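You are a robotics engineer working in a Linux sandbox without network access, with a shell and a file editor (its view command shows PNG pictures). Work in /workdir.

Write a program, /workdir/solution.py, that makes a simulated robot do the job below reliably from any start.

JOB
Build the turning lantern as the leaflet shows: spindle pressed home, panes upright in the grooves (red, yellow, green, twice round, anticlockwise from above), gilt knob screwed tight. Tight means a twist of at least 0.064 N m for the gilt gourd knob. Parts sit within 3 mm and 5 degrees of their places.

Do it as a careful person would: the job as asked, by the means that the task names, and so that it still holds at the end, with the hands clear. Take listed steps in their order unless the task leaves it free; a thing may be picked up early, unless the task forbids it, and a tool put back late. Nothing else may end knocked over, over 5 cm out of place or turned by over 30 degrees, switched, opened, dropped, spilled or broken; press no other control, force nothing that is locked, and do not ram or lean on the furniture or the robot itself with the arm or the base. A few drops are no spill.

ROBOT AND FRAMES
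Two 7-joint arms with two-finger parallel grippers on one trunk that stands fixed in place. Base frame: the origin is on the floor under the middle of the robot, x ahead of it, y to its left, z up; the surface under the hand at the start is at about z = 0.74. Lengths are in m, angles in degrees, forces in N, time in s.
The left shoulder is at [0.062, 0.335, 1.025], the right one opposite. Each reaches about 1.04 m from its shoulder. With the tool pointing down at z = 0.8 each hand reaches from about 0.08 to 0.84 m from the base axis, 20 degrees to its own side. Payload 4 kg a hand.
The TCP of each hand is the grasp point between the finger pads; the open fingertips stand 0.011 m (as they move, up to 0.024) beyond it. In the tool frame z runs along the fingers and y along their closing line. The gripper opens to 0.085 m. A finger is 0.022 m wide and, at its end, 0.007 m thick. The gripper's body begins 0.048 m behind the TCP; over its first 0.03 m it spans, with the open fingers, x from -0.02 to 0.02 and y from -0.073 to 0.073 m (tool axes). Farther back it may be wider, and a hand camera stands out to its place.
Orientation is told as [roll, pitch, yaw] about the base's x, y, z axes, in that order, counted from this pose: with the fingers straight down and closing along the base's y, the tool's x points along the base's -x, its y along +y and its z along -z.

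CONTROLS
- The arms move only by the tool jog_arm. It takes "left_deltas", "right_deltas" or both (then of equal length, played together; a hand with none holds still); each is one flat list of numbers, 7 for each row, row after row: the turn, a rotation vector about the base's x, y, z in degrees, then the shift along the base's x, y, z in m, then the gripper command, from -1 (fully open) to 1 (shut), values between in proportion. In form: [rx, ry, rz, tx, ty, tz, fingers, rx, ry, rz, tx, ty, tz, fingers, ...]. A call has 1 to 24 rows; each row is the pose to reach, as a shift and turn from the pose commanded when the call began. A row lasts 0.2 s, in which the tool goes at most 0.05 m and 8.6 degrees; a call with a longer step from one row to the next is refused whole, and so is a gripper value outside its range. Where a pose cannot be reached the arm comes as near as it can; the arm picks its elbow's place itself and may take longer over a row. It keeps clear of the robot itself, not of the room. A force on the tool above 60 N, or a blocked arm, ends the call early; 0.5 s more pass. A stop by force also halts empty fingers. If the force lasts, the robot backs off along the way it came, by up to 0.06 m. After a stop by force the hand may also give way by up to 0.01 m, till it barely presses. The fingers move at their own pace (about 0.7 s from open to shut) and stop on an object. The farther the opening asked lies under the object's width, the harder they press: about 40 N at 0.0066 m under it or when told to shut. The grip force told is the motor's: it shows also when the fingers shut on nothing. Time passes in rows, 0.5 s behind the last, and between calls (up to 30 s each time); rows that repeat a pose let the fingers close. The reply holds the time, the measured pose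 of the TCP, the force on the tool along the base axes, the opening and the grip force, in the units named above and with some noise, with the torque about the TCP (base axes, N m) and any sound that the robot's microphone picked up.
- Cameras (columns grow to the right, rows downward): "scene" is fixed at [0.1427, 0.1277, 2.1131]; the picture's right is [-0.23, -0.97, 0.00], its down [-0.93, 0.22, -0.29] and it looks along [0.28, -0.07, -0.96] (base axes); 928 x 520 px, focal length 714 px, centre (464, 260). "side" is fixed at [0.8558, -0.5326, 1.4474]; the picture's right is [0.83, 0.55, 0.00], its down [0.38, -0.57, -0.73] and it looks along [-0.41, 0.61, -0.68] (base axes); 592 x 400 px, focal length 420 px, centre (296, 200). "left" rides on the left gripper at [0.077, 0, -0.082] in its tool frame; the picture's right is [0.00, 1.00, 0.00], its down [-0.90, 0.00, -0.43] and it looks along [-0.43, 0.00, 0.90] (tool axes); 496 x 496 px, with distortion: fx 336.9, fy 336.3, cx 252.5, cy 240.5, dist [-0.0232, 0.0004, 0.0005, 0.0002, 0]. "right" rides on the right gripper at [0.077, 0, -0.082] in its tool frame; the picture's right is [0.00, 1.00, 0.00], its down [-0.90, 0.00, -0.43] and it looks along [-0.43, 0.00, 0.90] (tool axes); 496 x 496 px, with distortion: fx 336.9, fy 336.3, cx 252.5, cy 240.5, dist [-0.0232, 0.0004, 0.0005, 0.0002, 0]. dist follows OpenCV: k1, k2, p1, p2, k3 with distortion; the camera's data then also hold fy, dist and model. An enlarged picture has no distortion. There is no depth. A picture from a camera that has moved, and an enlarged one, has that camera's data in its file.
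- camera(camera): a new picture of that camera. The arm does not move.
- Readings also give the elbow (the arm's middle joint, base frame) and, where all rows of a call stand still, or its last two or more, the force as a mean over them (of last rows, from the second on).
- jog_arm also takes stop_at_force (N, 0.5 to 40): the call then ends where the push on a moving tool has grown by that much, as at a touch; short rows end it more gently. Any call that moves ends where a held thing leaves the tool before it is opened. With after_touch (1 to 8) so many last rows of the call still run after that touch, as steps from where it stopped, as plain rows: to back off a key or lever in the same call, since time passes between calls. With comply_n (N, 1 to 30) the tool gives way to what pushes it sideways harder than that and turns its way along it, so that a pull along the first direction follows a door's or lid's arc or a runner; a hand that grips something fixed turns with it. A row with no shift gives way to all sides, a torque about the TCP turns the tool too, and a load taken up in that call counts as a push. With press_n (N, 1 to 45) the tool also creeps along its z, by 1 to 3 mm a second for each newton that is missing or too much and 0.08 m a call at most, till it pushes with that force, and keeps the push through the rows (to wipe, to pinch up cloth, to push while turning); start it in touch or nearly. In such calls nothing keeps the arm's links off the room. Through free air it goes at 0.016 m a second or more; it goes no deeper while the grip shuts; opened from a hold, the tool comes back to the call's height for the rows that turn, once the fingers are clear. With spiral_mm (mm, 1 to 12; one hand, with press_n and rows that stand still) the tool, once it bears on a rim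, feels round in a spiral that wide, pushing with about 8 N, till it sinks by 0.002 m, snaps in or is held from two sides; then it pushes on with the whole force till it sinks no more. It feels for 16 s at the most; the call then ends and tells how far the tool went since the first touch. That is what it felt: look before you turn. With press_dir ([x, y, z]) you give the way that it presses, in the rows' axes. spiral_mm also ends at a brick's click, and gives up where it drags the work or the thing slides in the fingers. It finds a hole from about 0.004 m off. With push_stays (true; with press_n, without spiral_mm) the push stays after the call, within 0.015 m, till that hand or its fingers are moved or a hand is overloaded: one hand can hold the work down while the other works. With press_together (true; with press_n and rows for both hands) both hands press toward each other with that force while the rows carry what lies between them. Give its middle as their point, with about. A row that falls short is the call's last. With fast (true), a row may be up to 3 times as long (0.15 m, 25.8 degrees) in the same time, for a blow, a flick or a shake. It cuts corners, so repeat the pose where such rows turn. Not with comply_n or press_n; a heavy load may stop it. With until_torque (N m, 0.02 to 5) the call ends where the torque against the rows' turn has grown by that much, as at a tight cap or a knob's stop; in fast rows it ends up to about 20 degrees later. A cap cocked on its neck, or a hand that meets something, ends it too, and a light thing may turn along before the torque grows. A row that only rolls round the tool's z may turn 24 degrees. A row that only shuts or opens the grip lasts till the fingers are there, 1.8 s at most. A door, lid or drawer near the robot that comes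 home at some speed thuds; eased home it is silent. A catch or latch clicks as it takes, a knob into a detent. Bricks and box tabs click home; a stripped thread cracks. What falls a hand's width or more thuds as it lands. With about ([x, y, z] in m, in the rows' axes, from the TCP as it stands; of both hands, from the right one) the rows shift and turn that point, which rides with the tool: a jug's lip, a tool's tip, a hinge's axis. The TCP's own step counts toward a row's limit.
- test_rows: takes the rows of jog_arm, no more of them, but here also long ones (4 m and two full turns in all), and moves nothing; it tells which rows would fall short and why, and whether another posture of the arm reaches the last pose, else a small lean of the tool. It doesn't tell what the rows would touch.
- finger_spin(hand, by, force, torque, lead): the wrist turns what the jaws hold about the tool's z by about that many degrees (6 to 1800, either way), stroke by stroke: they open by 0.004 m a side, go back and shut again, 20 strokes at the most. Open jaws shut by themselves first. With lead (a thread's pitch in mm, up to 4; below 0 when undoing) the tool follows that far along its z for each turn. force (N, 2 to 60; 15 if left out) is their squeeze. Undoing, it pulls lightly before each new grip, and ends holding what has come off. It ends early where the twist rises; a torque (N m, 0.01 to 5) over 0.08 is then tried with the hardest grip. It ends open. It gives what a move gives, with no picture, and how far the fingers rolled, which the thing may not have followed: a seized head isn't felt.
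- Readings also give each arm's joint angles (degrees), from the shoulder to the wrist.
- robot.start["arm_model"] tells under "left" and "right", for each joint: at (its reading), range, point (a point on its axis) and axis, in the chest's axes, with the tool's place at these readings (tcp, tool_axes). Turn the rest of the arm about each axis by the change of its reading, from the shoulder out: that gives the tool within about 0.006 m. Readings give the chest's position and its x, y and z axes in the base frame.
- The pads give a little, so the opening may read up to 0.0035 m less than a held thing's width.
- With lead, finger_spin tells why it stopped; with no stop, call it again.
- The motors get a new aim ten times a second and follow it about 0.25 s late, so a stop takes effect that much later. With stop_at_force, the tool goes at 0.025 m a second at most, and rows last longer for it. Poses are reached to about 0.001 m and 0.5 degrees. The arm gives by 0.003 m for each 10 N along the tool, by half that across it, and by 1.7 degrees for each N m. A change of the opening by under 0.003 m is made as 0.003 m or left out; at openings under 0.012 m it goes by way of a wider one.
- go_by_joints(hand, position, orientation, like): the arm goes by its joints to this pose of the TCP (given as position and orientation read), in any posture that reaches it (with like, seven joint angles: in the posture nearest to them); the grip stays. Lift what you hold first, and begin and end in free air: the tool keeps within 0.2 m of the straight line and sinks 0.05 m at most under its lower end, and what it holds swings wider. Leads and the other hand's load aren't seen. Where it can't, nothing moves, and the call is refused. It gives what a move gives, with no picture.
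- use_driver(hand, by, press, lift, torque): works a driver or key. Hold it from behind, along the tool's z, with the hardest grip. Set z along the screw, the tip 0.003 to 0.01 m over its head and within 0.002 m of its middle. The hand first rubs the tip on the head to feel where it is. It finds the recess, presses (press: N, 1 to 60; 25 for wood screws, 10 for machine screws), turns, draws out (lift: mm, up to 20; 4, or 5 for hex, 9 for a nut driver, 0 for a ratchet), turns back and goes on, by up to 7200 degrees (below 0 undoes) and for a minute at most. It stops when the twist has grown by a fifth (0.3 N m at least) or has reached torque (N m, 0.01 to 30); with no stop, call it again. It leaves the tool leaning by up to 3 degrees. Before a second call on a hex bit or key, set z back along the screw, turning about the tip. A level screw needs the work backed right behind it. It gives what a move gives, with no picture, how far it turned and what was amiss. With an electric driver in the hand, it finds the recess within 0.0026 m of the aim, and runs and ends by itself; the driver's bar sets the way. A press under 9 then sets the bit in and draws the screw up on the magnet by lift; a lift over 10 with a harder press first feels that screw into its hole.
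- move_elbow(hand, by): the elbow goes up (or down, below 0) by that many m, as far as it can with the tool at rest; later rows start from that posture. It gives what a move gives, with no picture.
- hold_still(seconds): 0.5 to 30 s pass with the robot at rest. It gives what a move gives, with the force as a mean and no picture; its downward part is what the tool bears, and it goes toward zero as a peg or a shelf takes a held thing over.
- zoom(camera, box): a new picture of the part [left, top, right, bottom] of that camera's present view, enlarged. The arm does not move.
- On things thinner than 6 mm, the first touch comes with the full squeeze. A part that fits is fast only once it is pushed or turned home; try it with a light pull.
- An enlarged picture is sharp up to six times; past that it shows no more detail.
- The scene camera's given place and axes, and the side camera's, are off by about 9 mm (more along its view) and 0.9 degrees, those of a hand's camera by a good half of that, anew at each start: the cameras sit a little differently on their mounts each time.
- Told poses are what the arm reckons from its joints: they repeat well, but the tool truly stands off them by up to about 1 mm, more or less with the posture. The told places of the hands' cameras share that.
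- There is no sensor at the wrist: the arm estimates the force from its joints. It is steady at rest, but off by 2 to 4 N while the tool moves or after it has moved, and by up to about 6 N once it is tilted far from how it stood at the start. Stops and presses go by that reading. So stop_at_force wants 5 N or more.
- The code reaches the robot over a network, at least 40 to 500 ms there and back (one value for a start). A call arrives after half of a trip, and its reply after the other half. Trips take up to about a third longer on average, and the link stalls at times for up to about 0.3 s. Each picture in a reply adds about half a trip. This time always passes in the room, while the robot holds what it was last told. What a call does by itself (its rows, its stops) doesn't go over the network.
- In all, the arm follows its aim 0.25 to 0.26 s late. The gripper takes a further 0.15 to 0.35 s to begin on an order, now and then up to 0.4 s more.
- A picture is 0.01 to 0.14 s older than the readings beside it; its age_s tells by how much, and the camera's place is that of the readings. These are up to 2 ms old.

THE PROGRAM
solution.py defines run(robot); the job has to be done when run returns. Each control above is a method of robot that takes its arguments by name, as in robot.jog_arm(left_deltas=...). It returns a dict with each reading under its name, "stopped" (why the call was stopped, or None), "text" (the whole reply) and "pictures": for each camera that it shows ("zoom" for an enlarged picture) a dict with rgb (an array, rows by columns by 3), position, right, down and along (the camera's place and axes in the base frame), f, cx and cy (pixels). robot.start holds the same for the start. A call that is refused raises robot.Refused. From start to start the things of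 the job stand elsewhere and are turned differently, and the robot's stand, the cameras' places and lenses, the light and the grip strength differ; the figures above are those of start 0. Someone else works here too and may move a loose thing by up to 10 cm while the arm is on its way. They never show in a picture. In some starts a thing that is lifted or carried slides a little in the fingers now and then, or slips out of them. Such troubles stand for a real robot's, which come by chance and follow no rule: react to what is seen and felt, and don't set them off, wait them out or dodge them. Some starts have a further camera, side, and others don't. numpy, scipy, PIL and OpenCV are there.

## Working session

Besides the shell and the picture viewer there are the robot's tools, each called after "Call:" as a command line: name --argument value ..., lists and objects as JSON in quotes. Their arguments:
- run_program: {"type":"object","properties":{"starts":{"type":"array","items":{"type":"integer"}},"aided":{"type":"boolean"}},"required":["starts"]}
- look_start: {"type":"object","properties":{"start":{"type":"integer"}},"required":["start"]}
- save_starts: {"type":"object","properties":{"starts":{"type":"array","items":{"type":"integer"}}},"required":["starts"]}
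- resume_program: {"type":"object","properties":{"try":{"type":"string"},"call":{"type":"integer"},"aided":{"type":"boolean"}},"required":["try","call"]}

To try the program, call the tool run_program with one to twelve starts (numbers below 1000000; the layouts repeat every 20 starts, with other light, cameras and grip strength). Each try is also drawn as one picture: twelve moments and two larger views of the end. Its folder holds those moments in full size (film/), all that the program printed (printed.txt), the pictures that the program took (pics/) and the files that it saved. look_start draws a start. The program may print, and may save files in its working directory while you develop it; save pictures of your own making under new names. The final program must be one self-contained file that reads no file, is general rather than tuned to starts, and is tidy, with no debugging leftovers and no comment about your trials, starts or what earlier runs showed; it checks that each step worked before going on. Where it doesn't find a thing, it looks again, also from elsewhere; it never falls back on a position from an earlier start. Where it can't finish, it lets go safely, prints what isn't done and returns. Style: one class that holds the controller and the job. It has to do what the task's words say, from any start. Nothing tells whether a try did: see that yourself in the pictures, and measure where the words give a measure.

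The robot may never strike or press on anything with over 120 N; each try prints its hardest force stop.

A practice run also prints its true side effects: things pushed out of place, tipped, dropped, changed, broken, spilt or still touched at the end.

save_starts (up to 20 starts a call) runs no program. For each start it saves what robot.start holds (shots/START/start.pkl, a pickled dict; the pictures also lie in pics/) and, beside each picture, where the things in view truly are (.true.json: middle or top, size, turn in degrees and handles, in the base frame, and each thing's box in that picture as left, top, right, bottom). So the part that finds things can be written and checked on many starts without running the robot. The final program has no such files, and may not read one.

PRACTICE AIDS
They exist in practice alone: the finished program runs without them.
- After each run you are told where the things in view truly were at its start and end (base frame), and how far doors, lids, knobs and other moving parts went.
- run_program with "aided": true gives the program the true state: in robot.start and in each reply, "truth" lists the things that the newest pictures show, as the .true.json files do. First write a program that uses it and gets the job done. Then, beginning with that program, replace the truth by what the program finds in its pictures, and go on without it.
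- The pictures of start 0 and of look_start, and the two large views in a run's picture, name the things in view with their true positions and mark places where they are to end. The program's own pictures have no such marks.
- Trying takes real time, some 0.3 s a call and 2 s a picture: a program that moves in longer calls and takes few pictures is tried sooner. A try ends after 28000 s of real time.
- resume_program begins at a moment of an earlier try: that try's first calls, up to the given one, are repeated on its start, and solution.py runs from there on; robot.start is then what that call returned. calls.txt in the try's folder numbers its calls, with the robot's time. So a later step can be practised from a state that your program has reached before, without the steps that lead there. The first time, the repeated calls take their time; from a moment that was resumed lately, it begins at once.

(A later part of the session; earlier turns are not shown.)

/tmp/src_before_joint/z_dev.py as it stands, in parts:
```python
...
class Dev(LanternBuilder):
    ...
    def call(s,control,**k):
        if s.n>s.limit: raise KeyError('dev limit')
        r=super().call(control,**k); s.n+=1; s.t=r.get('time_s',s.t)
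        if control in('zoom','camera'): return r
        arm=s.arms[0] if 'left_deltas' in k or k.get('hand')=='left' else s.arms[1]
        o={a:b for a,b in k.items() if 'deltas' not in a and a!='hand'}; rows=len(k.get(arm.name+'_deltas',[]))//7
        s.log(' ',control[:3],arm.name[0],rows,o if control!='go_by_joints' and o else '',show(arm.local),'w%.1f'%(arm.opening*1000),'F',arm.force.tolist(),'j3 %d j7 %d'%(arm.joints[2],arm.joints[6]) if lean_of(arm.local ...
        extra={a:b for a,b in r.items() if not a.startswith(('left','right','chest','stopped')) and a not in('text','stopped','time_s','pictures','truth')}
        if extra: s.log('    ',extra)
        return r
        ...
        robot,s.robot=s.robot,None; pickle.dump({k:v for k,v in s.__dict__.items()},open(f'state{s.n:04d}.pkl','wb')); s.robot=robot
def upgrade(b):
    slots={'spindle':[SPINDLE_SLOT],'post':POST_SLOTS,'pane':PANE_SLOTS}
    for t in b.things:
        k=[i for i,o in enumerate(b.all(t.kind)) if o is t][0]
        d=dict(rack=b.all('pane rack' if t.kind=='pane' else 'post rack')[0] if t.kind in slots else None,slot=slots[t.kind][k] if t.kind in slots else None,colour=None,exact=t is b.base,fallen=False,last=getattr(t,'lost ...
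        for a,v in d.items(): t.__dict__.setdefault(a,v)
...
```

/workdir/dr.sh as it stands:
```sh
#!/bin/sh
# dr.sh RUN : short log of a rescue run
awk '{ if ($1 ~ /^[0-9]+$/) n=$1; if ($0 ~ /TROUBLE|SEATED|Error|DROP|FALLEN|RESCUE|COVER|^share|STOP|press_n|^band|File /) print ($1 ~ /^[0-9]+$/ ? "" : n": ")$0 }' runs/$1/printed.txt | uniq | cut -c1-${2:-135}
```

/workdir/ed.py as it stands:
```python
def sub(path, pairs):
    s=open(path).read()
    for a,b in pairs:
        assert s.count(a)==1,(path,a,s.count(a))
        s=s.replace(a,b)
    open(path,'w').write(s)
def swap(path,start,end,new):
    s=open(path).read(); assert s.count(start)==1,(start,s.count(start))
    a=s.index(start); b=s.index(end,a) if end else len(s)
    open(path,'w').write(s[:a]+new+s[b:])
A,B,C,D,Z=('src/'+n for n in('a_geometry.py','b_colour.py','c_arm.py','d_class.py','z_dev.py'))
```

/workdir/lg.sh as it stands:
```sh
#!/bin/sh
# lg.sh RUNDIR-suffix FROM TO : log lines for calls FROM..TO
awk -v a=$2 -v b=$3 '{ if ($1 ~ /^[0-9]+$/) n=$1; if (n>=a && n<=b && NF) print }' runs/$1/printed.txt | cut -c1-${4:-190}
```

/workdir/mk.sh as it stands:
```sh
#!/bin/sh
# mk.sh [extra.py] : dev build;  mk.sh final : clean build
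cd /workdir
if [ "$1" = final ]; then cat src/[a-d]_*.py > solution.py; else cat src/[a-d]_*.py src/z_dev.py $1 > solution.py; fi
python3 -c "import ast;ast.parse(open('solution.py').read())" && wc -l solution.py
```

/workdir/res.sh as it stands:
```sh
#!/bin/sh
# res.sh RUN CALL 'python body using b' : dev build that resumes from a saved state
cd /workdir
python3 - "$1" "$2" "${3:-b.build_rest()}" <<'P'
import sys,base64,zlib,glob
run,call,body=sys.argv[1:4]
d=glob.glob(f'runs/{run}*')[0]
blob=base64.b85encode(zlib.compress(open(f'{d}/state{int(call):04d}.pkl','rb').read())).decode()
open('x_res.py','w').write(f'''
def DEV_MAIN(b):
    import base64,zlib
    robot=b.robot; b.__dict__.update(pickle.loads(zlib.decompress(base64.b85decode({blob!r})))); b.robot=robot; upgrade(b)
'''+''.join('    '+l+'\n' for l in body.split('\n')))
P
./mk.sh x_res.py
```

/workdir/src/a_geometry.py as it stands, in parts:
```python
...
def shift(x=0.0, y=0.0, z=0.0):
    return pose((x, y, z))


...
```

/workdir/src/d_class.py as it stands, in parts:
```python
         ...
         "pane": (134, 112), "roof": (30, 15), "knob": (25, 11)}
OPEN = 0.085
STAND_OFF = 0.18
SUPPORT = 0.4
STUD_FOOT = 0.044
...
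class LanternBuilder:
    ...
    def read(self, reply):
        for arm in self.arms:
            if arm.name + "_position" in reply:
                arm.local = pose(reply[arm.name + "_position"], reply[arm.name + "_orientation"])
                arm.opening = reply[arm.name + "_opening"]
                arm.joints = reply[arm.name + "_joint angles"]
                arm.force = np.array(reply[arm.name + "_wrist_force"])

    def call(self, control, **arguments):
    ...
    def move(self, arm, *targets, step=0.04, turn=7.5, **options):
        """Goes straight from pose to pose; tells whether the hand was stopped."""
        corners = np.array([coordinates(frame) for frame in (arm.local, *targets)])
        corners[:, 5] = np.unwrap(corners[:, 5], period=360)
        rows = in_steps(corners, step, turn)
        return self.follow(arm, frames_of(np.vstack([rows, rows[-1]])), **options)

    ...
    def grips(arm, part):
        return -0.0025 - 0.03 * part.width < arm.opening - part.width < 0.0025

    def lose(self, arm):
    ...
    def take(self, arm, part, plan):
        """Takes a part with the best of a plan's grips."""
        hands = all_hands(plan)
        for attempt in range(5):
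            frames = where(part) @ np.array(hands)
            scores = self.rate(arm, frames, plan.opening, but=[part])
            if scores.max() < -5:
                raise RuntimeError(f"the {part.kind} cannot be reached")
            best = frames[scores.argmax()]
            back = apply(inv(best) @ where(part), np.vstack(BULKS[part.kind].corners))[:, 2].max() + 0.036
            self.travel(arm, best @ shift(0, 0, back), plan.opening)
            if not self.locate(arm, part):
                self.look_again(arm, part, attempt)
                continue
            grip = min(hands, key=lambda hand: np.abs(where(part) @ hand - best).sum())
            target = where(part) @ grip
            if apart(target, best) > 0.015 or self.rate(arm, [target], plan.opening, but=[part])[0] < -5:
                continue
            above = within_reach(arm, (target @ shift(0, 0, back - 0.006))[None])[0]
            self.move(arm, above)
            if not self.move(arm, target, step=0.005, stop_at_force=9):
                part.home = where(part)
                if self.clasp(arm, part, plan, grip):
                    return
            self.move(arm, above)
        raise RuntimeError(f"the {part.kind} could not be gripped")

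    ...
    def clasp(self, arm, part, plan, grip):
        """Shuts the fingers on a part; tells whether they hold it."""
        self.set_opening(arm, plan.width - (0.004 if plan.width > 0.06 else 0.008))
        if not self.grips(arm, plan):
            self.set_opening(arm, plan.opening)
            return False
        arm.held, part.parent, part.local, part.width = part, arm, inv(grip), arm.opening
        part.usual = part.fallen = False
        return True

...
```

```bash
cd /workdir && ./lg.sh 031_start43 280 300 200 | grep -a -v "band\|COVER" | tail -28; ./dr.sh 031_start43 150 | grep -v "COVER\|band\|File" | tail -n +51
```

```text
 280  576.8   fit#104 pane [472.2 -316.8 742.1|-90.3 0.6 -173.2] step [-0.9, 1.7, 0.1, -0.9, -0.4, 3.4] sup 0.83 n1443 t1.0
 280  576.8   fit#105 pane [485.0 -424.1 741.4|-89.6 -0.6 6.8] step [0.9, 1.7, -0.1, 0.9, -0.4, -3.4] sup 0.83 n1444 t0.4
 280  576.8 FALLEN True pane yellow [478.6 -370.4 741.8|-90.3 0.6 -173.2]
 280  576.8 RESCUE 0.68 right w63.6  [-0.0 -15.8 22.0|90.0 -90.0 0.0] lean 1
 280  576.8 RESCUE 0.68 right w63.6  [-0.0 -15.8 22.0|90.0 -90.0 0.0] lean 1
 281  583.7   jog r 11  [473.2 -338.7 782.3|0.4 0.3 -83.5] w75.1 F [0.2, 1.3, 0.7] j3 -33 j7 63 
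 282  583.7   fit#106 pane [471.8 -317.3 742.3|-90.1 0.3 -173.3] step [0.5, -0.5, 0.5, 0.3, 0.0, -0.3] sup 0.88 n492 t0.3
 283  585.5   jog r 2  [474.5 -339.9 776.3|0.0 0.0 -83.0] w75.1 F [0.0, 1.0, 1.5] j3 -32 j7 63 
 284  587.2   jog r 5 {'stop_at_force': 9} [474.2 -338.6 757.4|0.7 0.0 -83.4] w75.1 F [-0.7, 0.6, 0.6] j3 -30 j7 60 
 285  589.3   jog r 2  [476.3 -338.5 761.2|0.6 0.3 -83.4] w60.4 F [-1.4, -0.5, 3.1] j3 -31 j7 61 STOP  row 2 (right hand): the held thing left the tool;
 286  591.0   jog r 5  [476.3 -338.9 784.7|0.6 0.3 -83.4] w60.0 F [-0.5, 0.6, -1.2] j3 -33 j7 63 
 287  599.8   jog r 22  [467.8 -169.7 933.7|-13.6 -22.5 119.2] w60.0 F [0.4, 1.3, -0.7] [-7, 23, -14, 107, -27, 49, -51] 
 288  601.5   jog r 5  [467.2 -147.3 954.4|-5.3 -29.7 96.3] w60.0 F [0.0, 2.2, -0.2] [-5, 22, -11, 107, -34, 51, -69] 
 289  605.6   jog l 17  [442.7 88.6 1071.1|-60.2 -4.5 3.6] w22.1 F [1.7, 1.8, 0.3] [-42, 24, -49, 114, -55, 54, -148] 
 290  605.6   fit#107 pane HELD [-17.6 2.1 -9.3|-85.9 13.2 -91.2] step [4.6, 2.2, 8.2, 13.1, -4.2, -1.7] sup 0.22 n469 t0.5
 291  608.4   jog l 6  [455.3 -28.1 1005.4|-60.1 -4.6 3.5] w22.1 F [1.4, 0.8, -0.9] [-22, 36, -52, 115, -67, 28, -140] 
 292  608.4   fit#108 pane HELD [1.9 2.2 -151.3|0.7 -0.5 -0.2] step [0.5, 0.0, 0.0, 0.8, -0.3, -0.3] sup 0.16 n500 t0.4
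 293  612.0   jog l 11 {'stop_at_force': 9} [460.1 -67.3 982.1|-60.1 -4.6 4.0] w22.1 F [2.1, 1.0, -0.5] [-16, 42, -54, 113, -73, 20, -134] 
 294  613.8   jog l 2  [460.2 -67.1 982.1|-60.1 -4.6 4.0] w0.0 F [2.0, 1.1, -0.5] [-16, 42, -54, 114, -73, 20, -134] 
 295  615.3   jog l 2  [460.2 -67.1 982.1|-60.1 -4.6 4.0] w22.1 F [2.1, 0.9, -0.4] [-16, 42, -54, 114, -73, 20, -134] 
 296  617.2   jog l 6  [441.8 88.9 1071.6|-60.2 -4.7 3.7] w22.1 F [1.1, 0.7, -0.3] [-41, 23, -49, 114, -56, 54, -148] 
 296  617.2 TROUBLE the pane was not handed over @ hand_over < rescue < fetch < install < install
 297  621.4   jog l 17  [460.4 400.3 1100.1|-0.4 0.2 -89.9] w85.2 F [0.0, 1.1, 0.0] j3 -47 j7 -93 
 298  626.6   jog r 22  [473.5 -316.4 954.5|-0.4 3.9 -105.3] w60.0 F [0.1, -1.1, 1.4] j3 -36 j7 62 
 299  629.3   jog r 10  [474.2 -338.6 782.8|0.5 -0.2 -83.3] w60.0 F [-1.1, 0.7, 1.7] j3 -28 j7 67 
 300  632.9   jog r 14 {'stop_at_force': 7} [475.1 -339.4 760.5|0.7 0.2 -83.3] w60.7 F [-0.6, 1.2, 6.2] j3 -25 j7 66 
 522 1113.1 FALLEN True pane green [677.6 -164.0 753.6|-89.8 -22.9 -108.7]
 522 1113.1 RESCUE -9.41 right w63.6  [-0.0 -12.0 38.0|90.0 -90.0 0.0] lean 1
 522 1113.1 RESCUE 0.41 right w63.6  [-0.0 -15.8 22.0|90.0 -90.0 0.0] lean 4
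 522 1113.1 RESCUE -9.94 right w63.6  [-0.0 -12.0 22.0|90.0 90.0 0.0] lean 23
 522 1113.1 RESCUE 0.41 right w63.6  [-0.0 -15.8 22.0|90.0 -90.0 0.0] lean 4
 551 1182.5 SEATED pane 0
562: share 1.76
 564 1209.0 FALLEN True pane yellow [482.2 -371.0 741.7|-89.8 0.5 -173.6]
574: share 1.67
 576 1235.3 FALLEN True pane green [677.4 -163.9 753.3|-89.4 -22.6 -108.9]
 576 1235.3 RESCUE -9.23 right w63.6  [-0.0 -12.0 22.0|90.0 -90.0 0.0] lean 1
 576 1235.3 RESCUE -9.93 right w63.6  [-0.0 -12.0 22.0|90.0 90.0 0.0] lean 23
 582 1250.2 DEV DROP pane 10 0 15 -6 3
 584 1253.4 TROUBLE the pane slipped out of the fingers @ lose < follow < move < lift < fetch < install < install
595: share 1.75
 597 1276.4 FALLEN True pane yellow [482.3 -371.5 742.2|-89.9 0.2 -173.6]
607: share 1.40
 609 1302.5 FALLEN True pane green [570.4 -287.9 764.6|89.2 -1.3 1.0]
619: share 1.67
 621 1328.6 FALLEN True pane green [678.1 -162.9 753.2|-89.8 -21.9 -107.8]
 621 1328.6 RESCUE -9.35 right w63.6  [-0.0 -12.0 22.0|90.0 -90.0 0.0] lean 0
 621 1328.6 RESCUE 0.66 right w63.6  [0.0 15.8 22.0|-90.0 -90.0 0.0] lean 2
 621 1328.6 RESCUE -9.88 right w63.6  [-0.0 -12.0 22.0|90.0 90.0 0.0] lean 22
 621 1328.6 RESCUE 0.66 right w63.6  [0.0 15.8 22.0|-90.0 -90.0 0.0] lean 2
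621:     if s.n>s.limit: raise KeyError('dev limit')
621: KeyError: 'dev limit'
```

```bash
cd /workdir && python3 - <<'P'
from ed import *
sub(D,[('''                arm.opening = reply[arm.name + "_opening"]
''','''                arm.opening = reply[arm.name + "_opening"]
                arm.squeeze = reply[arm.name + "_gripper_force"]
'''),
('''                arm.force = np.array(reply[arm.name + "_wrist_force"])
''',''),
('''        return -0.0025 - 0.03 * part.width < arm.opening - part.width < 0.0025
''','''        return arm.squeeze > 4 and -0.0025 - 0.03 * part.width < arm.opening - part.width < 0.0025
'''),
('''            if not self.move(arm, target, step=0.005, stop_at_force=9):
                part.home''','''            if not self.move(arm, target @ shift(0, 0, -0.002 * (plan.width > WIDE)), step=0.005, stop_at_force=9):
                part.home'''),
('''plan.width - (0.004 if plan.width > 0.06 else 0.008))''','''plan.width - (0.004 if plan.width > WIDE else 0.008))'''),
('''OPEN = 0.085
''','''OPEN = 0.085
WIDE = 0.06  # A grip wider than this takes a pane by its edges: gently, and with the fingertips well down.
''')])
sub(Z,[("'w%.1f'%(arm.opening*1000),'F',arm.force.tolist(),","'w%.1f g%.0f'%(arm.opening*1000,arm.squeeze),'F',r[arm.name+'_wrist_force'],"),
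("def upgrade(b):\n","def upgrade(b):\n    b.read(b.robot.start)\n")])
P
grep -n "\.force" src/*.py; ./res.sh 031_start43 621 "b.limit=900; b.drops=[]; b.complete('pane')"
```

```text
2132 solution.py
```

Call:
resume_program --try "031_start43" --call 621

```text
start 43: the program ran to its end; ended at 1757 s after 191 calls; force stops 0; side effects: none; picture: runs/032_start43/film.png
truly, at the start (base frame, m): lantern base middle [0.62, -0.031, 0.758], turned -108.0 degrees; battery tea light middle [0.676, 0.161, 0.757], turned 159.0 degrees; battery tea light middle [0.461, 0.055, 0.757], turned -71.0 degrees; battery tea light middle [0.403, -0.296, 0.757], turned 113.0 degrees; paper carp wheel middle [0.4, -0.079, 0.768], turned 59.0 degrees; grooved lantern post middle [0.624, 0.37, 0.818], turned -102.0 degrees; grooved lantern post middle [0.612, 0.316, 0.818], turned -102.0 degrees; grooved lantern post middle [0.601, 0.263, 0.818], turned -102.0 degrees; grooved lantern post middle [0.682, 0.357, 0.818], turned -102.0 degrees; grooved lantern post middle [0.671, 0.304, 0.818], turned -102.0 degrees; grooved lantern post middle [0.659, 0.25, 0.818], turned -102.0 degrees; red lantern pane middle [0.552, -0.235, 0.798], turned -93.0 degrees; yellow lantern pane middle [0.548, -0.331, 0.798], turned -93.0 degrees; green lantern pane middle [0.607, -0.237, 0.798], turned -93.0 degrees; red lantern pane middle [0.603, -0.333, 0.798], turned -93.0 degrees; yellow lantern pane middle [0.662, -0.24, 0.798], turned -93.0 degrees
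truly, at the end (base frame, m): lantern base middle [0.551, -0.022, 0.758], turned -108.0 degrees; battery tea light middle [0.529, -0.042, 0.772], turned 144.0 degrees; battery tea light middle [0.544, 0.006, 0.772], turned -17.0 degrees; battery tea light middle [0.58, -0.032, 0.772], turned 172.0 degrees; paper carp wheel middle [0.551, -0.022, 0.829], turned 55.0 degrees; grooved lantern post middle [0.502, 0.032, 0.828], turned 131.0 degrees; grooved lantern post middle [0.528, -0.092, 0.828], turned -108.0 degrees; grooved lantern post middle [0.479, -0.038, 0.828], turned -168.0 degrees; grooved lantern post middle [0.573, 0.047, 0.828], turned 72.0 degrees; grooved lantern post middle [0.622, -0.007, 0.828], turned 11.0 degrees; grooved lantern post middle [0.599, -0.077, 0.828], turned -47.0 degrees; red lantern pane middle [0.612, -0.042, 0.83], turned -108.0 degrees; yellow lantern pane middle [0.6, 0.021, 0.83], turned 132.0 degrees; green lantern pane middle [0.537, 0.041, 0.83], turned -168.0 degrees; red lantern pane middle [0.488, -0.002, 0.83], turned -108.0 degrees; yellow lantern pane middle [0.502, -0.065, 0.83], turned -48.0 degrees
```

```bash
cd /workdir && ./dr.sh 032_start43 150 | grep -v "COVER\|band\|File\|share" | head -50; grep -a -o "w[0-9.]* g[0-9]*" runs/032_start43/printed.txt | sort | uniq -c | sort -k2 | awk '{printf "%s %s x%s; ",$2,$3,$1}'
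```

```text
 633 1353.8 FALLEN True pane yellow [482.2 -371.5 741.7|-89.8 0.3 -173.6]
 645 1380.5 FALLEN True pane green [570.7 -287.8 764.6|89.3 -1.1 1.1]
 657 1406.6 FALLEN True pane green [678.0 -163.4 753.0|-89.7 -22.0 -107.9]
 657 1406.6 RESCUE -9.35 right w63.6  [-0.0 -12.0 22.0|90.0 -90.0 0.0] lean 0
 657 1406.6 RESCUE 0.65 right w63.6  [0.0 15.8 22.0|-90.0 -90.0 0.0] lean 1
 657 1406.6 RESCUE -9.91 right w63.6  [-0.0 -12.0 22.0|90.0 90.0 0.0] lean 22
 657 1406.6 RESCUE 0.65 right w63.6  [0.0 15.8 22.0|-90.0 -90.0 0.0] lean 1
 685 1470.1 SEATED pane 5
 697 1492.7 FALLEN True pane yellow [482.2 -371.4 742.0|-90.0 0.4 -173.5]
 709 1519.0 FALLEN True pane green [681.5 -160.5 741.6|90.2 2.2 76.1]
 709 1519.0 RESCUE -9.20 right w63.6  [-0.0 -12.0 22.0|90.0 -90.0 0.0] lean 0
 709 1519.0 RESCUE -9.98 right w63.6  [0.0 12.0 22.0|-90.0 90.0 0.0] lean 2
 709 1519.0 RESCUE -9.20 right w63.6  [-0.0 -12.0 22.0|90.0 -90.0 0.0] lean 0
 711 1531.7   jog r 16 {'stop_at_force': 6} [482.9 -371.4 767.0|0.1 -0.2 -59.9] w20.4 g0 F [-0.5, 0.4, 1.0] j3 28 j7 156 STOP  row 15 (right hand): th
 712 1534.8   jog r 12 {'press_n': 8} [473.7 -333.8 766.7|0.2 -0.3 -60.0] w20.4 g0 F [-0.2, -2.7, 5.7] j3 27 j7 152 
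 725 1559.1 FALLEN True pane yellow [472.4 -333.8 742.0|-90.0 0.4 -173.6]
 725 1559.1 RESCUE 1.12 right w63.6  [-0.0 -15.8 22.0|90.0 -90.0 0.0] lean 0
 753 1622.4 SEATED pane 4
 766 1646.7 FALLEN True pane green [681.4 -160.5 740.9|90.2 2.9 76.1]
 766 1646.7 RESCUE -10.00 right w63.6  [0.0 12.0 22.0|-90.0 90.0 0.0] lean 3
 768 1659.0   jog r 15 {'stop_at_force': 6} [683.6 -158.9 766.5|-0.1 0.1 -89.9] w20.4 g0 F [-1.5, 0.8, 3.2] j3 0 j7 74 STOP  row 15 (right hand): the 
 769 1662.3   jog r 12 {'press_n': 8} [695.5 -121.9 766.6|0.2 0.0 -90.0] w20.4 g0 F [0.1, -1.9, 6.5] j3 0 j7 71 
 782 1685.0 FALLEN True pane green [693.5 -123.9 740.5|89.6 1.0 76.1]
 782 1685.0 RESCUE 1.24 right w63.6  [0.0 15.8 38.0|-90.0 90.0 0.0] lean 1
 812 1756.7 SEATED pane 2
w14.9 g0 x6; w2.9 g26 x3; w2.9 g27 x13; w2.9 g28 x1; w20.4 g0 x8; w21.6 g0 x2; w22.1 g0 x1; w22.3 g0 x6; w3.2 g26 x1; w63.6 g17 x1; w63.6 g18 x3; w64.0 g18 x7; w64.0 g19 x1; w74.8 g0 x4; w75.1 g0 x6; w79.6 g0 x3; w80.0 g0 x3; w84.8 g0 x26; w85.2 g0 x27; 
```

```bash
cd /workdir && ls runs/025_start43/state00*; ./res.sh 025_start43 32 "b.limit=760; b.drops=[(10,0,20,30,0),(-40,30,90,10,40),(0,0,100,0,0),(-40,-40,60,10,5),(20,20,60,20,10)]+[None]*12+[(20,0,40,10,10),(-40,-20,80,20,20)]; b.build_rest()"
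```

```text
runs/025_start43/state0032.pkl
runs/025_start43/state0046.pkl
runs/025_start43/state0060.pkl
runs/025_start43/state0075.pkl
2132 solution.py
```

Call:
resume_program --try "025_start43" --call 32

```text
start 43: the program ran to its end; ended at 1126 s after 516 calls; force stops 0; side effects: none; picture: runs/033_start43/film.png
truly, at the start (base frame, m): lantern base middle [0.62, -0.031, 0.758], turned -108.0 degrees; battery tea light middle [0.676, 0.161, 0.757], turned 159.0 degrees; battery tea light middle [0.461, 0.055, 0.757], turned -71.0 degrees; battery tea light middle [0.403, -0.296, 0.757], turned 113.0 degrees; paper carp wheel middle [0.4, -0.079, 0.768], turned 59.0 degrees; grooved lantern post middle [0.624, 0.37, 0.818], turned -102.0 degrees; grooved lantern post middle [0.612, 0.316, 0.818], turned -102.0 degrees; grooved lantern post middle [0.601, 0.263, 0.818], turned -102.0 degrees; grooved lantern post middle [0.682, 0.357, 0.818], turned -102.0 degrees; grooved lantern post middle [0.671, 0.304, 0.818], turned -102.0 degrees; grooved lantern post middle [0.659, 0.25, 0.818], turned -102.0 degrees; red lantern pane middle [0.552, -0.235, 0.798], turned -93.0 degrees; yellow lantern pane middle [0.548, -0.331, 0.798], turned -93.0 degrees; green lantern pane middle [0.607, -0.237, 0.798], turned -93.0 degrees; red lantern pane middle [0.603, -0.333, 0.798], turned -93.0 degrees; yellow lantern pane middle [0.662, -0.24, 0.798], turned -93.0 degrees
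truly, at the end (base frame, m): lantern base middle [0.552, -0.025, 0.758], turned -108.0 degrees; battery tea light middle [0.53, -0.045, 0.772], turned 93.0 degrees; battery tea light middle [0.546, 0.004, 0.772], turned -132.0 degrees; battery tea light middle [0.581, -0.035, 0.772], turned -163.0 degrees; paper carp wheel middle [0.552, -0.025, 0.829], turned 73.0 degrees; grooved lantern post middle [0.503, 0.03, 0.828], turned 132.0 degrees; grooved lantern post middle [0.529, -0.094, 0.828], turned -109.0 degrees; grooved lantern post middle [0.48, -0.04, 0.829], turned -167.0 degrees; grooved lantern post middle [0.575, 0.044, 0.828], turned 71.0 degrees; grooved lantern post middle [0.623, -0.01, 0.828], turned 12.0 degrees; grooved lantern post middle [0.6, -0.08, 0.828], turned -48.0 degrees; red lantern pane middle [0.613, -0.046, 0.83], turned -108.0 degrees; yellow lantern pane middle [0.504, -0.068, 0.83], turned -48.0 degrees; green lantern pane middle [0.564, -0.089, 0.83], turned 12.0 degrees; red lantern pane middle [0.49, -0.004, 0.83], turned 71.0 degrees; yellow lantern pane middle [0.599, 0.018, 0.83], turned -49.0 degrees
```

```bash
cd /workdir && ./dr.sh 033_start43 150 | grep -v "COVER\|band\|File\|SEATED p" | head -70
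```

```text
  38   98.5 DEV DROP tea light 10 0 20 30 0
  40  102.5 TROUBLE the tea light slipped out of the fingers @ lose < follow < move < lift < fetch < install < install
  58  129.5 SEATED tea light 1
  64  140.8 DEV DROP tea light -40 30 90 10 40
  66  145.4 TROUBLE the tea light slipped out of the fingers @ lose < follow < move < lift < fetch < install < install
77: share 0.99
  79  163.7 FALLEN True tea light None [574.4 176.5 752.0|-153.3 -35.4 112.9]
  79  163.7 RESCUE 2.37 right w36.0  [11.3 -11.3 -2.2|180.0 -60.0 -45.0] lean 19
  90  196.1 RESCUE 2.41 left w36.0  [9.2 -9.2 -6.0|180.0 -45.0 -45.0] lean 9
 117  260.6 SEATED tea light 0
 123  272.6 DEV DROP tea light 0 0 100 0 0
 125  276.4 TROUBLE the tea light slipped out of the fingers @ lose < follow < move < lift < fetch < install < install
 143  303.9 SEATED tea light 2
 152  323.6 DEV DROP spindle -40 -40 60 10 5
 154  327.5 TROUBLE the spindle slipped out of the fingers @ lose < follow < move < lift < fetch < install < install
164: share 0.50
 166  345.4 FALLEN True spindle None [584.6 385.2 762.8|-90.9 77.7 78.3]
 166  345.4 RESCUE -9.58 left w14.0  [-16.5 -9.5 15.1|0.0 -75.0 30.0] lean 23
181: share 0.76
 183  390.3 FALLEN True spindle None [561.1 418.1 745.6|100.1 61.3 -93.9]
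 183  390.3 RESCUE -8.73 left w14.0  [-17.1 9.8 10.0|-30.0 -90.0 0.0] lean 5
198: share 0.86
 200  434.8 FALLEN True spindle None [547.1 489.5 746.3|93.5 -3.2 -53.9]
 200  434.8 RESCUE 2.37 left w14.0  [0.0 19.7 10.0|-90.0 -90.0 0.0] lean 5
 223  495.2   jog r 11 {'stop_at_force': 7} [551.0 -24.4 822.1|-0.5 0.5 101.0] w6.0 g31 F [-0.3, 1.1, 0.7] j3 24 j7 -96 STOP  row 8 (right hand): the 
 231  511.8   jog r 12 {'press_n': 45} [551.0 -24.4 809.6|-0.5 -0.1 101.5] w6.0 g31 F [-16.6, -5.8, 45.7] j3 23 j7 -95 
 234  515.3 SEATED spindle 0
 240  526.3 DEV DROP wheel 20 20 60 20 10
 242  530.1 TROUBLE the wheel slipped out of the fingers @ lose < follow < move < lift < fetch < install < install
 260  557.1 SEATED wheel 0
 468  979.5 DEV DROP roof 20 0 40 10 10
 470  983.1 TROUBLE the roof slipped out of the fingers @ lose < follow < move < lift < fetch < install < install
 488 1014.9 SEATED roof 0
 499 1038.8 DEV DROP knob -40 -20 80 20 20
 501 1042.8 TROUBLE the knob slipped out of the fingers @ lose < follow < move < lift < put_aside < fetch < install < install
512: share 0.73
 514 1066.2 FALLEN False knob None [ 0.70024206 -0.3201929 ]
 523 1085.9 TROUBLE the knob cannot be reached @ take < put_aside < fetch < install < install
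 528 1093.7 TROUBLE the knob cannot be reached @ take < put_aside < fetch < install < install
 533 1101.7 TROUBLE the knob cannot be reached @ take < put_aside < fetch < install < install
 538 1109.5 TROUBLE the knob cannot be reached @ take < put_aside < fetch < install < install
 543 1117.2 TROUBLE the knob cannot be reached @ take < put_aside < fetch < install < install
 548 1125.1 TROUBLE the knob cannot be reached @ take < put_aside < fetch < install < install
548:     raise RuntimeError(f"the {part.kind} cannot be reached")
548: RuntimeError: the knob cannot be reached
```

```bash
cd /workdir && ./lg.sh 033_start43 497 528 190 | cut -c1-190; ./lg.sh 033_start43 220 234 170; d=runs/033_start43; ls $d/cover*; n=$(ls $d/cover*.jpg | wc -l); cp $d/cover$n.jpg v/c.jpg
```

```text
 497 1035.1   jog r 7 {'stop_at_force': 9} [736.1 -294.9 771.8|-0.2 14.9 -179.3] w43.9 g0 F [-1.2, 1.8, 1.7] [7, 56, 9, 72, -11, 38, 5] 
 498 1037.1   jog r 2  [736.8 -295.3 771.9|0.2 14.6 -179.2] w28.1 g31 F [-1.0, 1.4, 2.4] [8, 56, 9, 71, -10, 39, 5] 
 499 1038.8   jog r 5  [736.5 -295.4 796.2|0.2 14.6 -179.2] w28.1 g31 F [1.2, 0.3, 0.0] [8, 54, 9, 71, -10, 42, 4] 
 499 1038.8 DEV DROP knob -40 -20 80 20 20
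 500 1040.9   jog r 7  [696.2 -314.8 876.0|20.6 34.9 -178.8] w28.1 g32 F [-1.0, -0.7, 1.3] [39, 45, 40, 98, 3, 15, -24] 
 501 1042.8   jog r 6  [696.4 -314.6 926.2|20.6 34.9 -178.7] w43.2 g0 F [0.3, 0.3, 2.9] [40, 40, 41, 96, 5, 21, -22] 
 501 1042.8      {'heard': 'thud'}
 501 1042.8 TROUBLE the knob slipped out of the fingers @ lose < follow < move < lift < put_aside < fetch < install < install
 502 1043.9   jog r 2  [671.7 -300.1 960.2|20.5 34.9 -178.7] w43.2 g0 F [-0.8, 1.1, 1.5] [46, 36, 45, 98, 6, 25, -24] 
 502 1043.9 INSTALL knob
 503 1046.4   jog r 9  [709.3 -324.8 900.3|0.0 -0.3 151.1] w85.2 g0 F [-1.8, 0.4, 1.2] j3 23 j7 -20 
 504 1046.4   fit#190 knob [672.1 -339.3 754.5|-168.7 90.0 0.0] step [3.7, -0.9, 0.0, 0.0, 0.0, -11.3] sup 0.32 n220 t0.3
 504 1046.4   fit#191 knob [662.2 -302.5 754.5|-67.3 90.0 0.0] step [-0.2, 3.0, 0.0, 0.0, 0.0, -4.7] sup 0.20 n216 t0.2
 504 1046.4   fit#192 knob [670.9 -334.3 758.3|180.0 66.3 -0.6] step [4.1, -4.2, 0.0, 0.0, 0.0, -0.6] sup 0.27 n210 t0.2
 504 1046.4   fit#193 knob [660.8 -297.6 758.3|-180.0 66.3 -112.5] step [3.0, 5.9, 0.0, 0.0, 0.0, -4.5] sup 0.27 n173 t0.2
 504 1046.4   fit#194 knob [693.8 -319.5 740.0|0.0 0.0 0.0] step [-6.5, 0.7, 0.0, 0.0, 0.0, 0.0] sup 0.08 n498 t0.2
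 504 1046.4   fit#195 knob [665.9 -283.9 740.0|0.0 0.0 0.0] step [-4.9, 4.3, 0.0, 0.0, 0.0, 0.0] sup 0.25 n187 t0.1
 504 1046.4   fit#196 knob [663.1 -329.0 740.0|0.0 0.0 0.0] step [-1.6, 2.7, 0.0, 0.0, 0.0, 0.0] sup 0.17 n287 t0.2
 505 1046.4   fit#197 knob [671.5 -369.1 754.5|172.6 90.0 0.0] step [3.3, -1.3, 0.0, 0.0, -0.0, -4.6] sup 0.23 n67 t0.2
 505 1046.4   fit#198 knob [555.3 -201.3 754.5|-149.1 90.0 0.0] step [-2.7, 5.4, 0.0, 0.0, 0.0, -18.9] sup 0.15 n41 t0.1
 505 1046.4   fit#199 knob [673.1 -368.2 758.3|180.0 66.3 8.3] step [0.5, -1.7, -0.0, 0.0, 0.0, -3.7] sup 0.17 n68 t0.0
 505 1046.4   fit#200 knob [552.6 -196.1 758.3|180.0 66.3 -6.5] step [0.5, 4.5, 0.0, -0.0, 0.0, 5.5] sup 0.11 n32 t0.0
 505 1046.4   fit#201 knob [695.3 -318.7 740.0|0.0 0.0 0.0] step [-5.0, 1.5, -0.0, -0.0, 0.0, -0.0] sup 0.08 n127 t0.1
 505 1046.4   fit#202 knob [662.1 -373.9 740.0|0.0 0.0 0.0] step [-3.1, 0.8, -0.0, -0.0, -0.0, -0.0] sup 0.17 n93 t0.0
 505 1046.4   fit#203 knob [535.3 -191.3 740.0|0.0 0.0 0.0] step [-2.5, -2.6, -0.0, 0.0, -0.0, 0.0] sup 0.06 n37 t0.0
 506 1054.3   jog r 14  [676.3 -363.8 990.1|0.0 0.0 61.3] w85.2 g0 F [-1.0, 1.6, 0.4] j3 42 j7 -100 
 508 1058.5   jog r 14  [636.9 -267.3 990.1|-0.1 0.3 145.3] w85.2 g0 F [-1.2, 0.0, 0.4] j3 26 j7 -30 
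 510 1062.6   jog r 14  [688.8 -244.7 989.8|0.1 -0.1 -129.7] w85.2 g0 F [0.0, -0.2, 2.5] j3 7 j7 45 
 512 1066.2   jog r 12  [629.8 -273.7 990.0|0.0 -0.2 -58.4] w85.2 g0 F [1.3, 0.8, 0.0] j3 -7 j7 113 
share 0.73
 514 1066.2 COVER [663.4 -249.7 765.5|-1.2 6.9 61.7]
 514 1066.2   fit#204 knob [664.5 -252.8 737.1|3.4 15.1 62.7] step [3.9, -3.2, -10.2, 4.4, 8.2, 0.8] sup 0.35 n266 t0.4
 514 1066.2   fit#205 knob [670.4 -251.0 769.3|-178.9 -6.4 -117.9] step [-1.9, -6.8, 14.6, -0.1, -0.5, -0.3] sup 0.15 n638 t0.5
 514 1066.2 FALLEN False knob None [ 0.70024206 -0.3201929 ]
 515 1075.0   jog r 22  [501.4 -369.1 1073.5|-0.4 0.5 141.0] w85.2 g0 F [-2.2, 2.1, -0.5] j3 28 j7 -25 
 516 1077.5   jog r 9  [459.6 -400.2 1099.9|0.4 -0.1 90.2] w85.2 g0 F [1.0, -1.0, 1.1] j3 40 j7 -69 
 519 1077.5 SURVEY leaflet [795.0 -20.0 740.0|0.0 0.0 -2.0]; base [551.4 -24.4 740.0|0.0 0.0 101.5]; post rack [636.0 299.5 740.0|0.0 0.0 -9.9]; pane rack [602.1 -285.4 740.0|0.0 0.0 -2.6]; 
 520 1082.6   jog r 14  [749.4 -490.8 899.7|-0.2 -0.2 107.5] w85.2 g0 F [0.1, 1.4, 0.3] j3 29 j7 -55 
 521 1082.6   fit#206 knob [937.6 -524.8 740.0|0.0 0.0 0.0] step [3.6, -0.8, 0.0, 0.0, 0.0, 0.0] sup 0.49 n173 t0.3
 521 1082.6   fit#207 knob [932.1 -526.3 740.0|0.0 0.0 0.0] step [6.6, 0.2, 0.0, 0.0, 0.0, 0.0] sup 0.33 n267 t0.2
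 522 1085.9   jog r 7  [750.2 -491.7 900.0|0.2 0.1 108.0] w85.2 g0 F [0.5, 2.4, 0.6] j3 29 j7 -56 
 523 1085.9   fit#208 knob [938.1 -525.6 740.0|0.0 0.0 0.0] step [0.5, -0.8, 0.0, 0.0, 0.0, 0.0] sup 0.48 n171 t0.3
 523 1085.9   fit#209 knob [932.3 -526.1 740.0|0.0 0.0 0.0] step [6.2, 2.7, 0.0, 0.0, 0.0, 0.0] sup 0.37 n274 t0.2
 523 1085.9 TROUBLE the knob cannot be reached @ take < put_aside < fetch < install < install
 524 1088.3   jog r 2  [736.2 -487.5 945.8|0.2 0.1 108.0] w85.2 g0 F [-1.8, 0.7, 0.8] j3 29 j7 -55 
 524 1088.3 INSTALL knob
 525 1090.4   jog r 7  [749.6 -492.1 899.1|-0.2 -0.2 107.5] w85.2 g0 F [-0.9, 1.2, -0.7] j3 28 j7 -55 
 526 1090.4   fit#210 knob [938.2 -524.7 740.0|0.0 0.0 0.0] step [0.1, 0.8, 0.0, 0.0, 0.0, 0.0] sup 0.51 n160 t0.3
 526 1090.4   fit#211 knob [931.9 -526.4 740.0|0.0 0.0 0.0] step [6.7, 3.1, 0.0, 0.0, 0.0, 0.0] sup 0.27 n279 t0.2
 527 1093.7   jog r 7  [749.5 -490.9 900.3|0.0 0.0 107.8] w85.2 g0 F [0.3, 0.5, 1.2] j3 28 j7 -56 
 528 1093.7   fit#212 knob [938.0 -525.5 740.0|0.0 0.0 0.0] step [-0.2, -0.8, 0.0, 0.0, 0.0, 0.0] sup 0.51 n176 t0.3
 528 1093.7   fit#213 knob [931.4 -524.5 740.0|0.0 0.0 0.0] step [6.2, 4.2, 0.0, 0.0, 0.0, 0.0] sup 0.25 n293 t0.2
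 528 1093.7 TROUBLE the knob cannot be reached @ take < put_aside < fetch < install < install
 220  490.1   fit#77 base [549.9 -23.9 740.0|0.0 0.0 101.4] step [-0.4, 0.0, 0.0, 0.0, -0.0, 0.0] sup 0.72 n500 t0.4
 221  490.1   fit#78 spindle HELD [1.1 1.0 -54.7|0.7 -0.2 -0.0] step [0.9, 0.4, -0.8, 0.7, -0.2, 0.0] sup 0.60 n292 t0.3
 221  490.1   fit#79 spindle HELD [1.0 -2.3 -55.9|-0.7 -0.4 0.0] step [0.5, -1.5, 27.5, -0.7, -0.4, 0.0] sup 0.46 n377 t0.2
 222  492.9   jog r 2  [549.6 -24.1 830.2|-0.5 0.5 101.0] w6.0 g30 F [-0.2, 1.3, -0.1] j3 24 j7 -96 
 223  495.2   jog r 11 {'stop_at_force': 7} [551.0 -24.4 822.1|-0.5 0.5 101.0] w6.0 g31 F [-0.3, 1.1, 0.7] j3 24 j7 -96 STOP  row 8 (right hand): the force on the tool ch
 224  496.3   jog r 2  [550.6 -25.0 833.6|-0.5 0.5 101.0] w6.0 g31 F [0.1, 1.1, 0.6] j3 24 j7 -96 
 225  498.6   jog r 8  [551.0 -24.2 885.3|-1.0 0.2 101.5] w6.0 g30 F [0.0, 1.5, 2.0] j3 25 j7 -97 
 226  503.1   jog r 19 {'stop_at_force': 7} [550.0 -24.6 840.2|-0.6 0.1 101.5] w6.0 g30 F [0.0, 0.6, 2.8] j3 24 j7 -96 
 227  503.1   fit#80 base [550.5 -24.1 740.0|0.0 0.0 101.3] step [-0.4, -0.5, 0.0, 0.0, -0.0, -0.0] sup 0.72 n500 t0.4
 228  503.1   fit#81 spindle HELD [1.7 1.0 -55.4|0.7 -0.1 -0.0] step [0.7, -0.0, -0.8, 0.0, 0.1, -0.0] sup 0.61 n295 t0.3
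 228  503.1   fit#82 spindle HELD [4.2 1.9 -57.5|0.4 -2.1 0.0] step [0.7, 1.2, 26.3, -0.3, -1.9, 0.0] sup 0.45 n350 t0.2
 229  505.8   jog r 2  [551.1 -25.4 829.6|-0.6 0.1 101.5] w6.0 g30 F [-0.5, 1.3, 1.1] j3 24 j7 -95 
 230  508.7   jog r 11 {'stop_at_force': 7} [551.1 -25.0 814.1|-0.5 0.0 101.5] w6.0 g30 F [-1.8, 1.2, 0.2] j3 23 j7 -95 
 231  511.8   jog r 12 {'press_n': 45} [551.0 -24.4 809.6|-0.5 -0.1 101.5] w6.0 g31 F [-16.6, -5.8, 45.7] j3 23 j7 -95 
 231  511.8      {'heard': 'snap'}
 232  514.1   jog r 2  [551.2 -25.1 809.4|-0.2 0.0 101.5] w18.0 g0 F [-2.1, 1.4, 2.0] j3 23 j7 -95 
 233  515.3   jog r 2  [551.5 -25.6 828.2|-0.7 0.0 100.9] w18.0 g0 F [-1.5, 1.3, 1.2] j3 24 j7 -96 
 234  515.3   fit#83 spindle [551.3 -23.4 755.0|-0.0 0.4 101.5] step [0.5, -0.9, -0.7, -0.0, 0.4, 0.0] sup 0.72 n488 t0.4
 234  515.3 SEATED spindle 0
 234  515.3 INSTALL wheel
runs/033_start43/cover1.jpg
runs/033_start43/cover2.jpg
runs/033_start43/cover3.jpg
runs/033_start43/cover4.jpg
runs/033_start43/cover5.jpg
```

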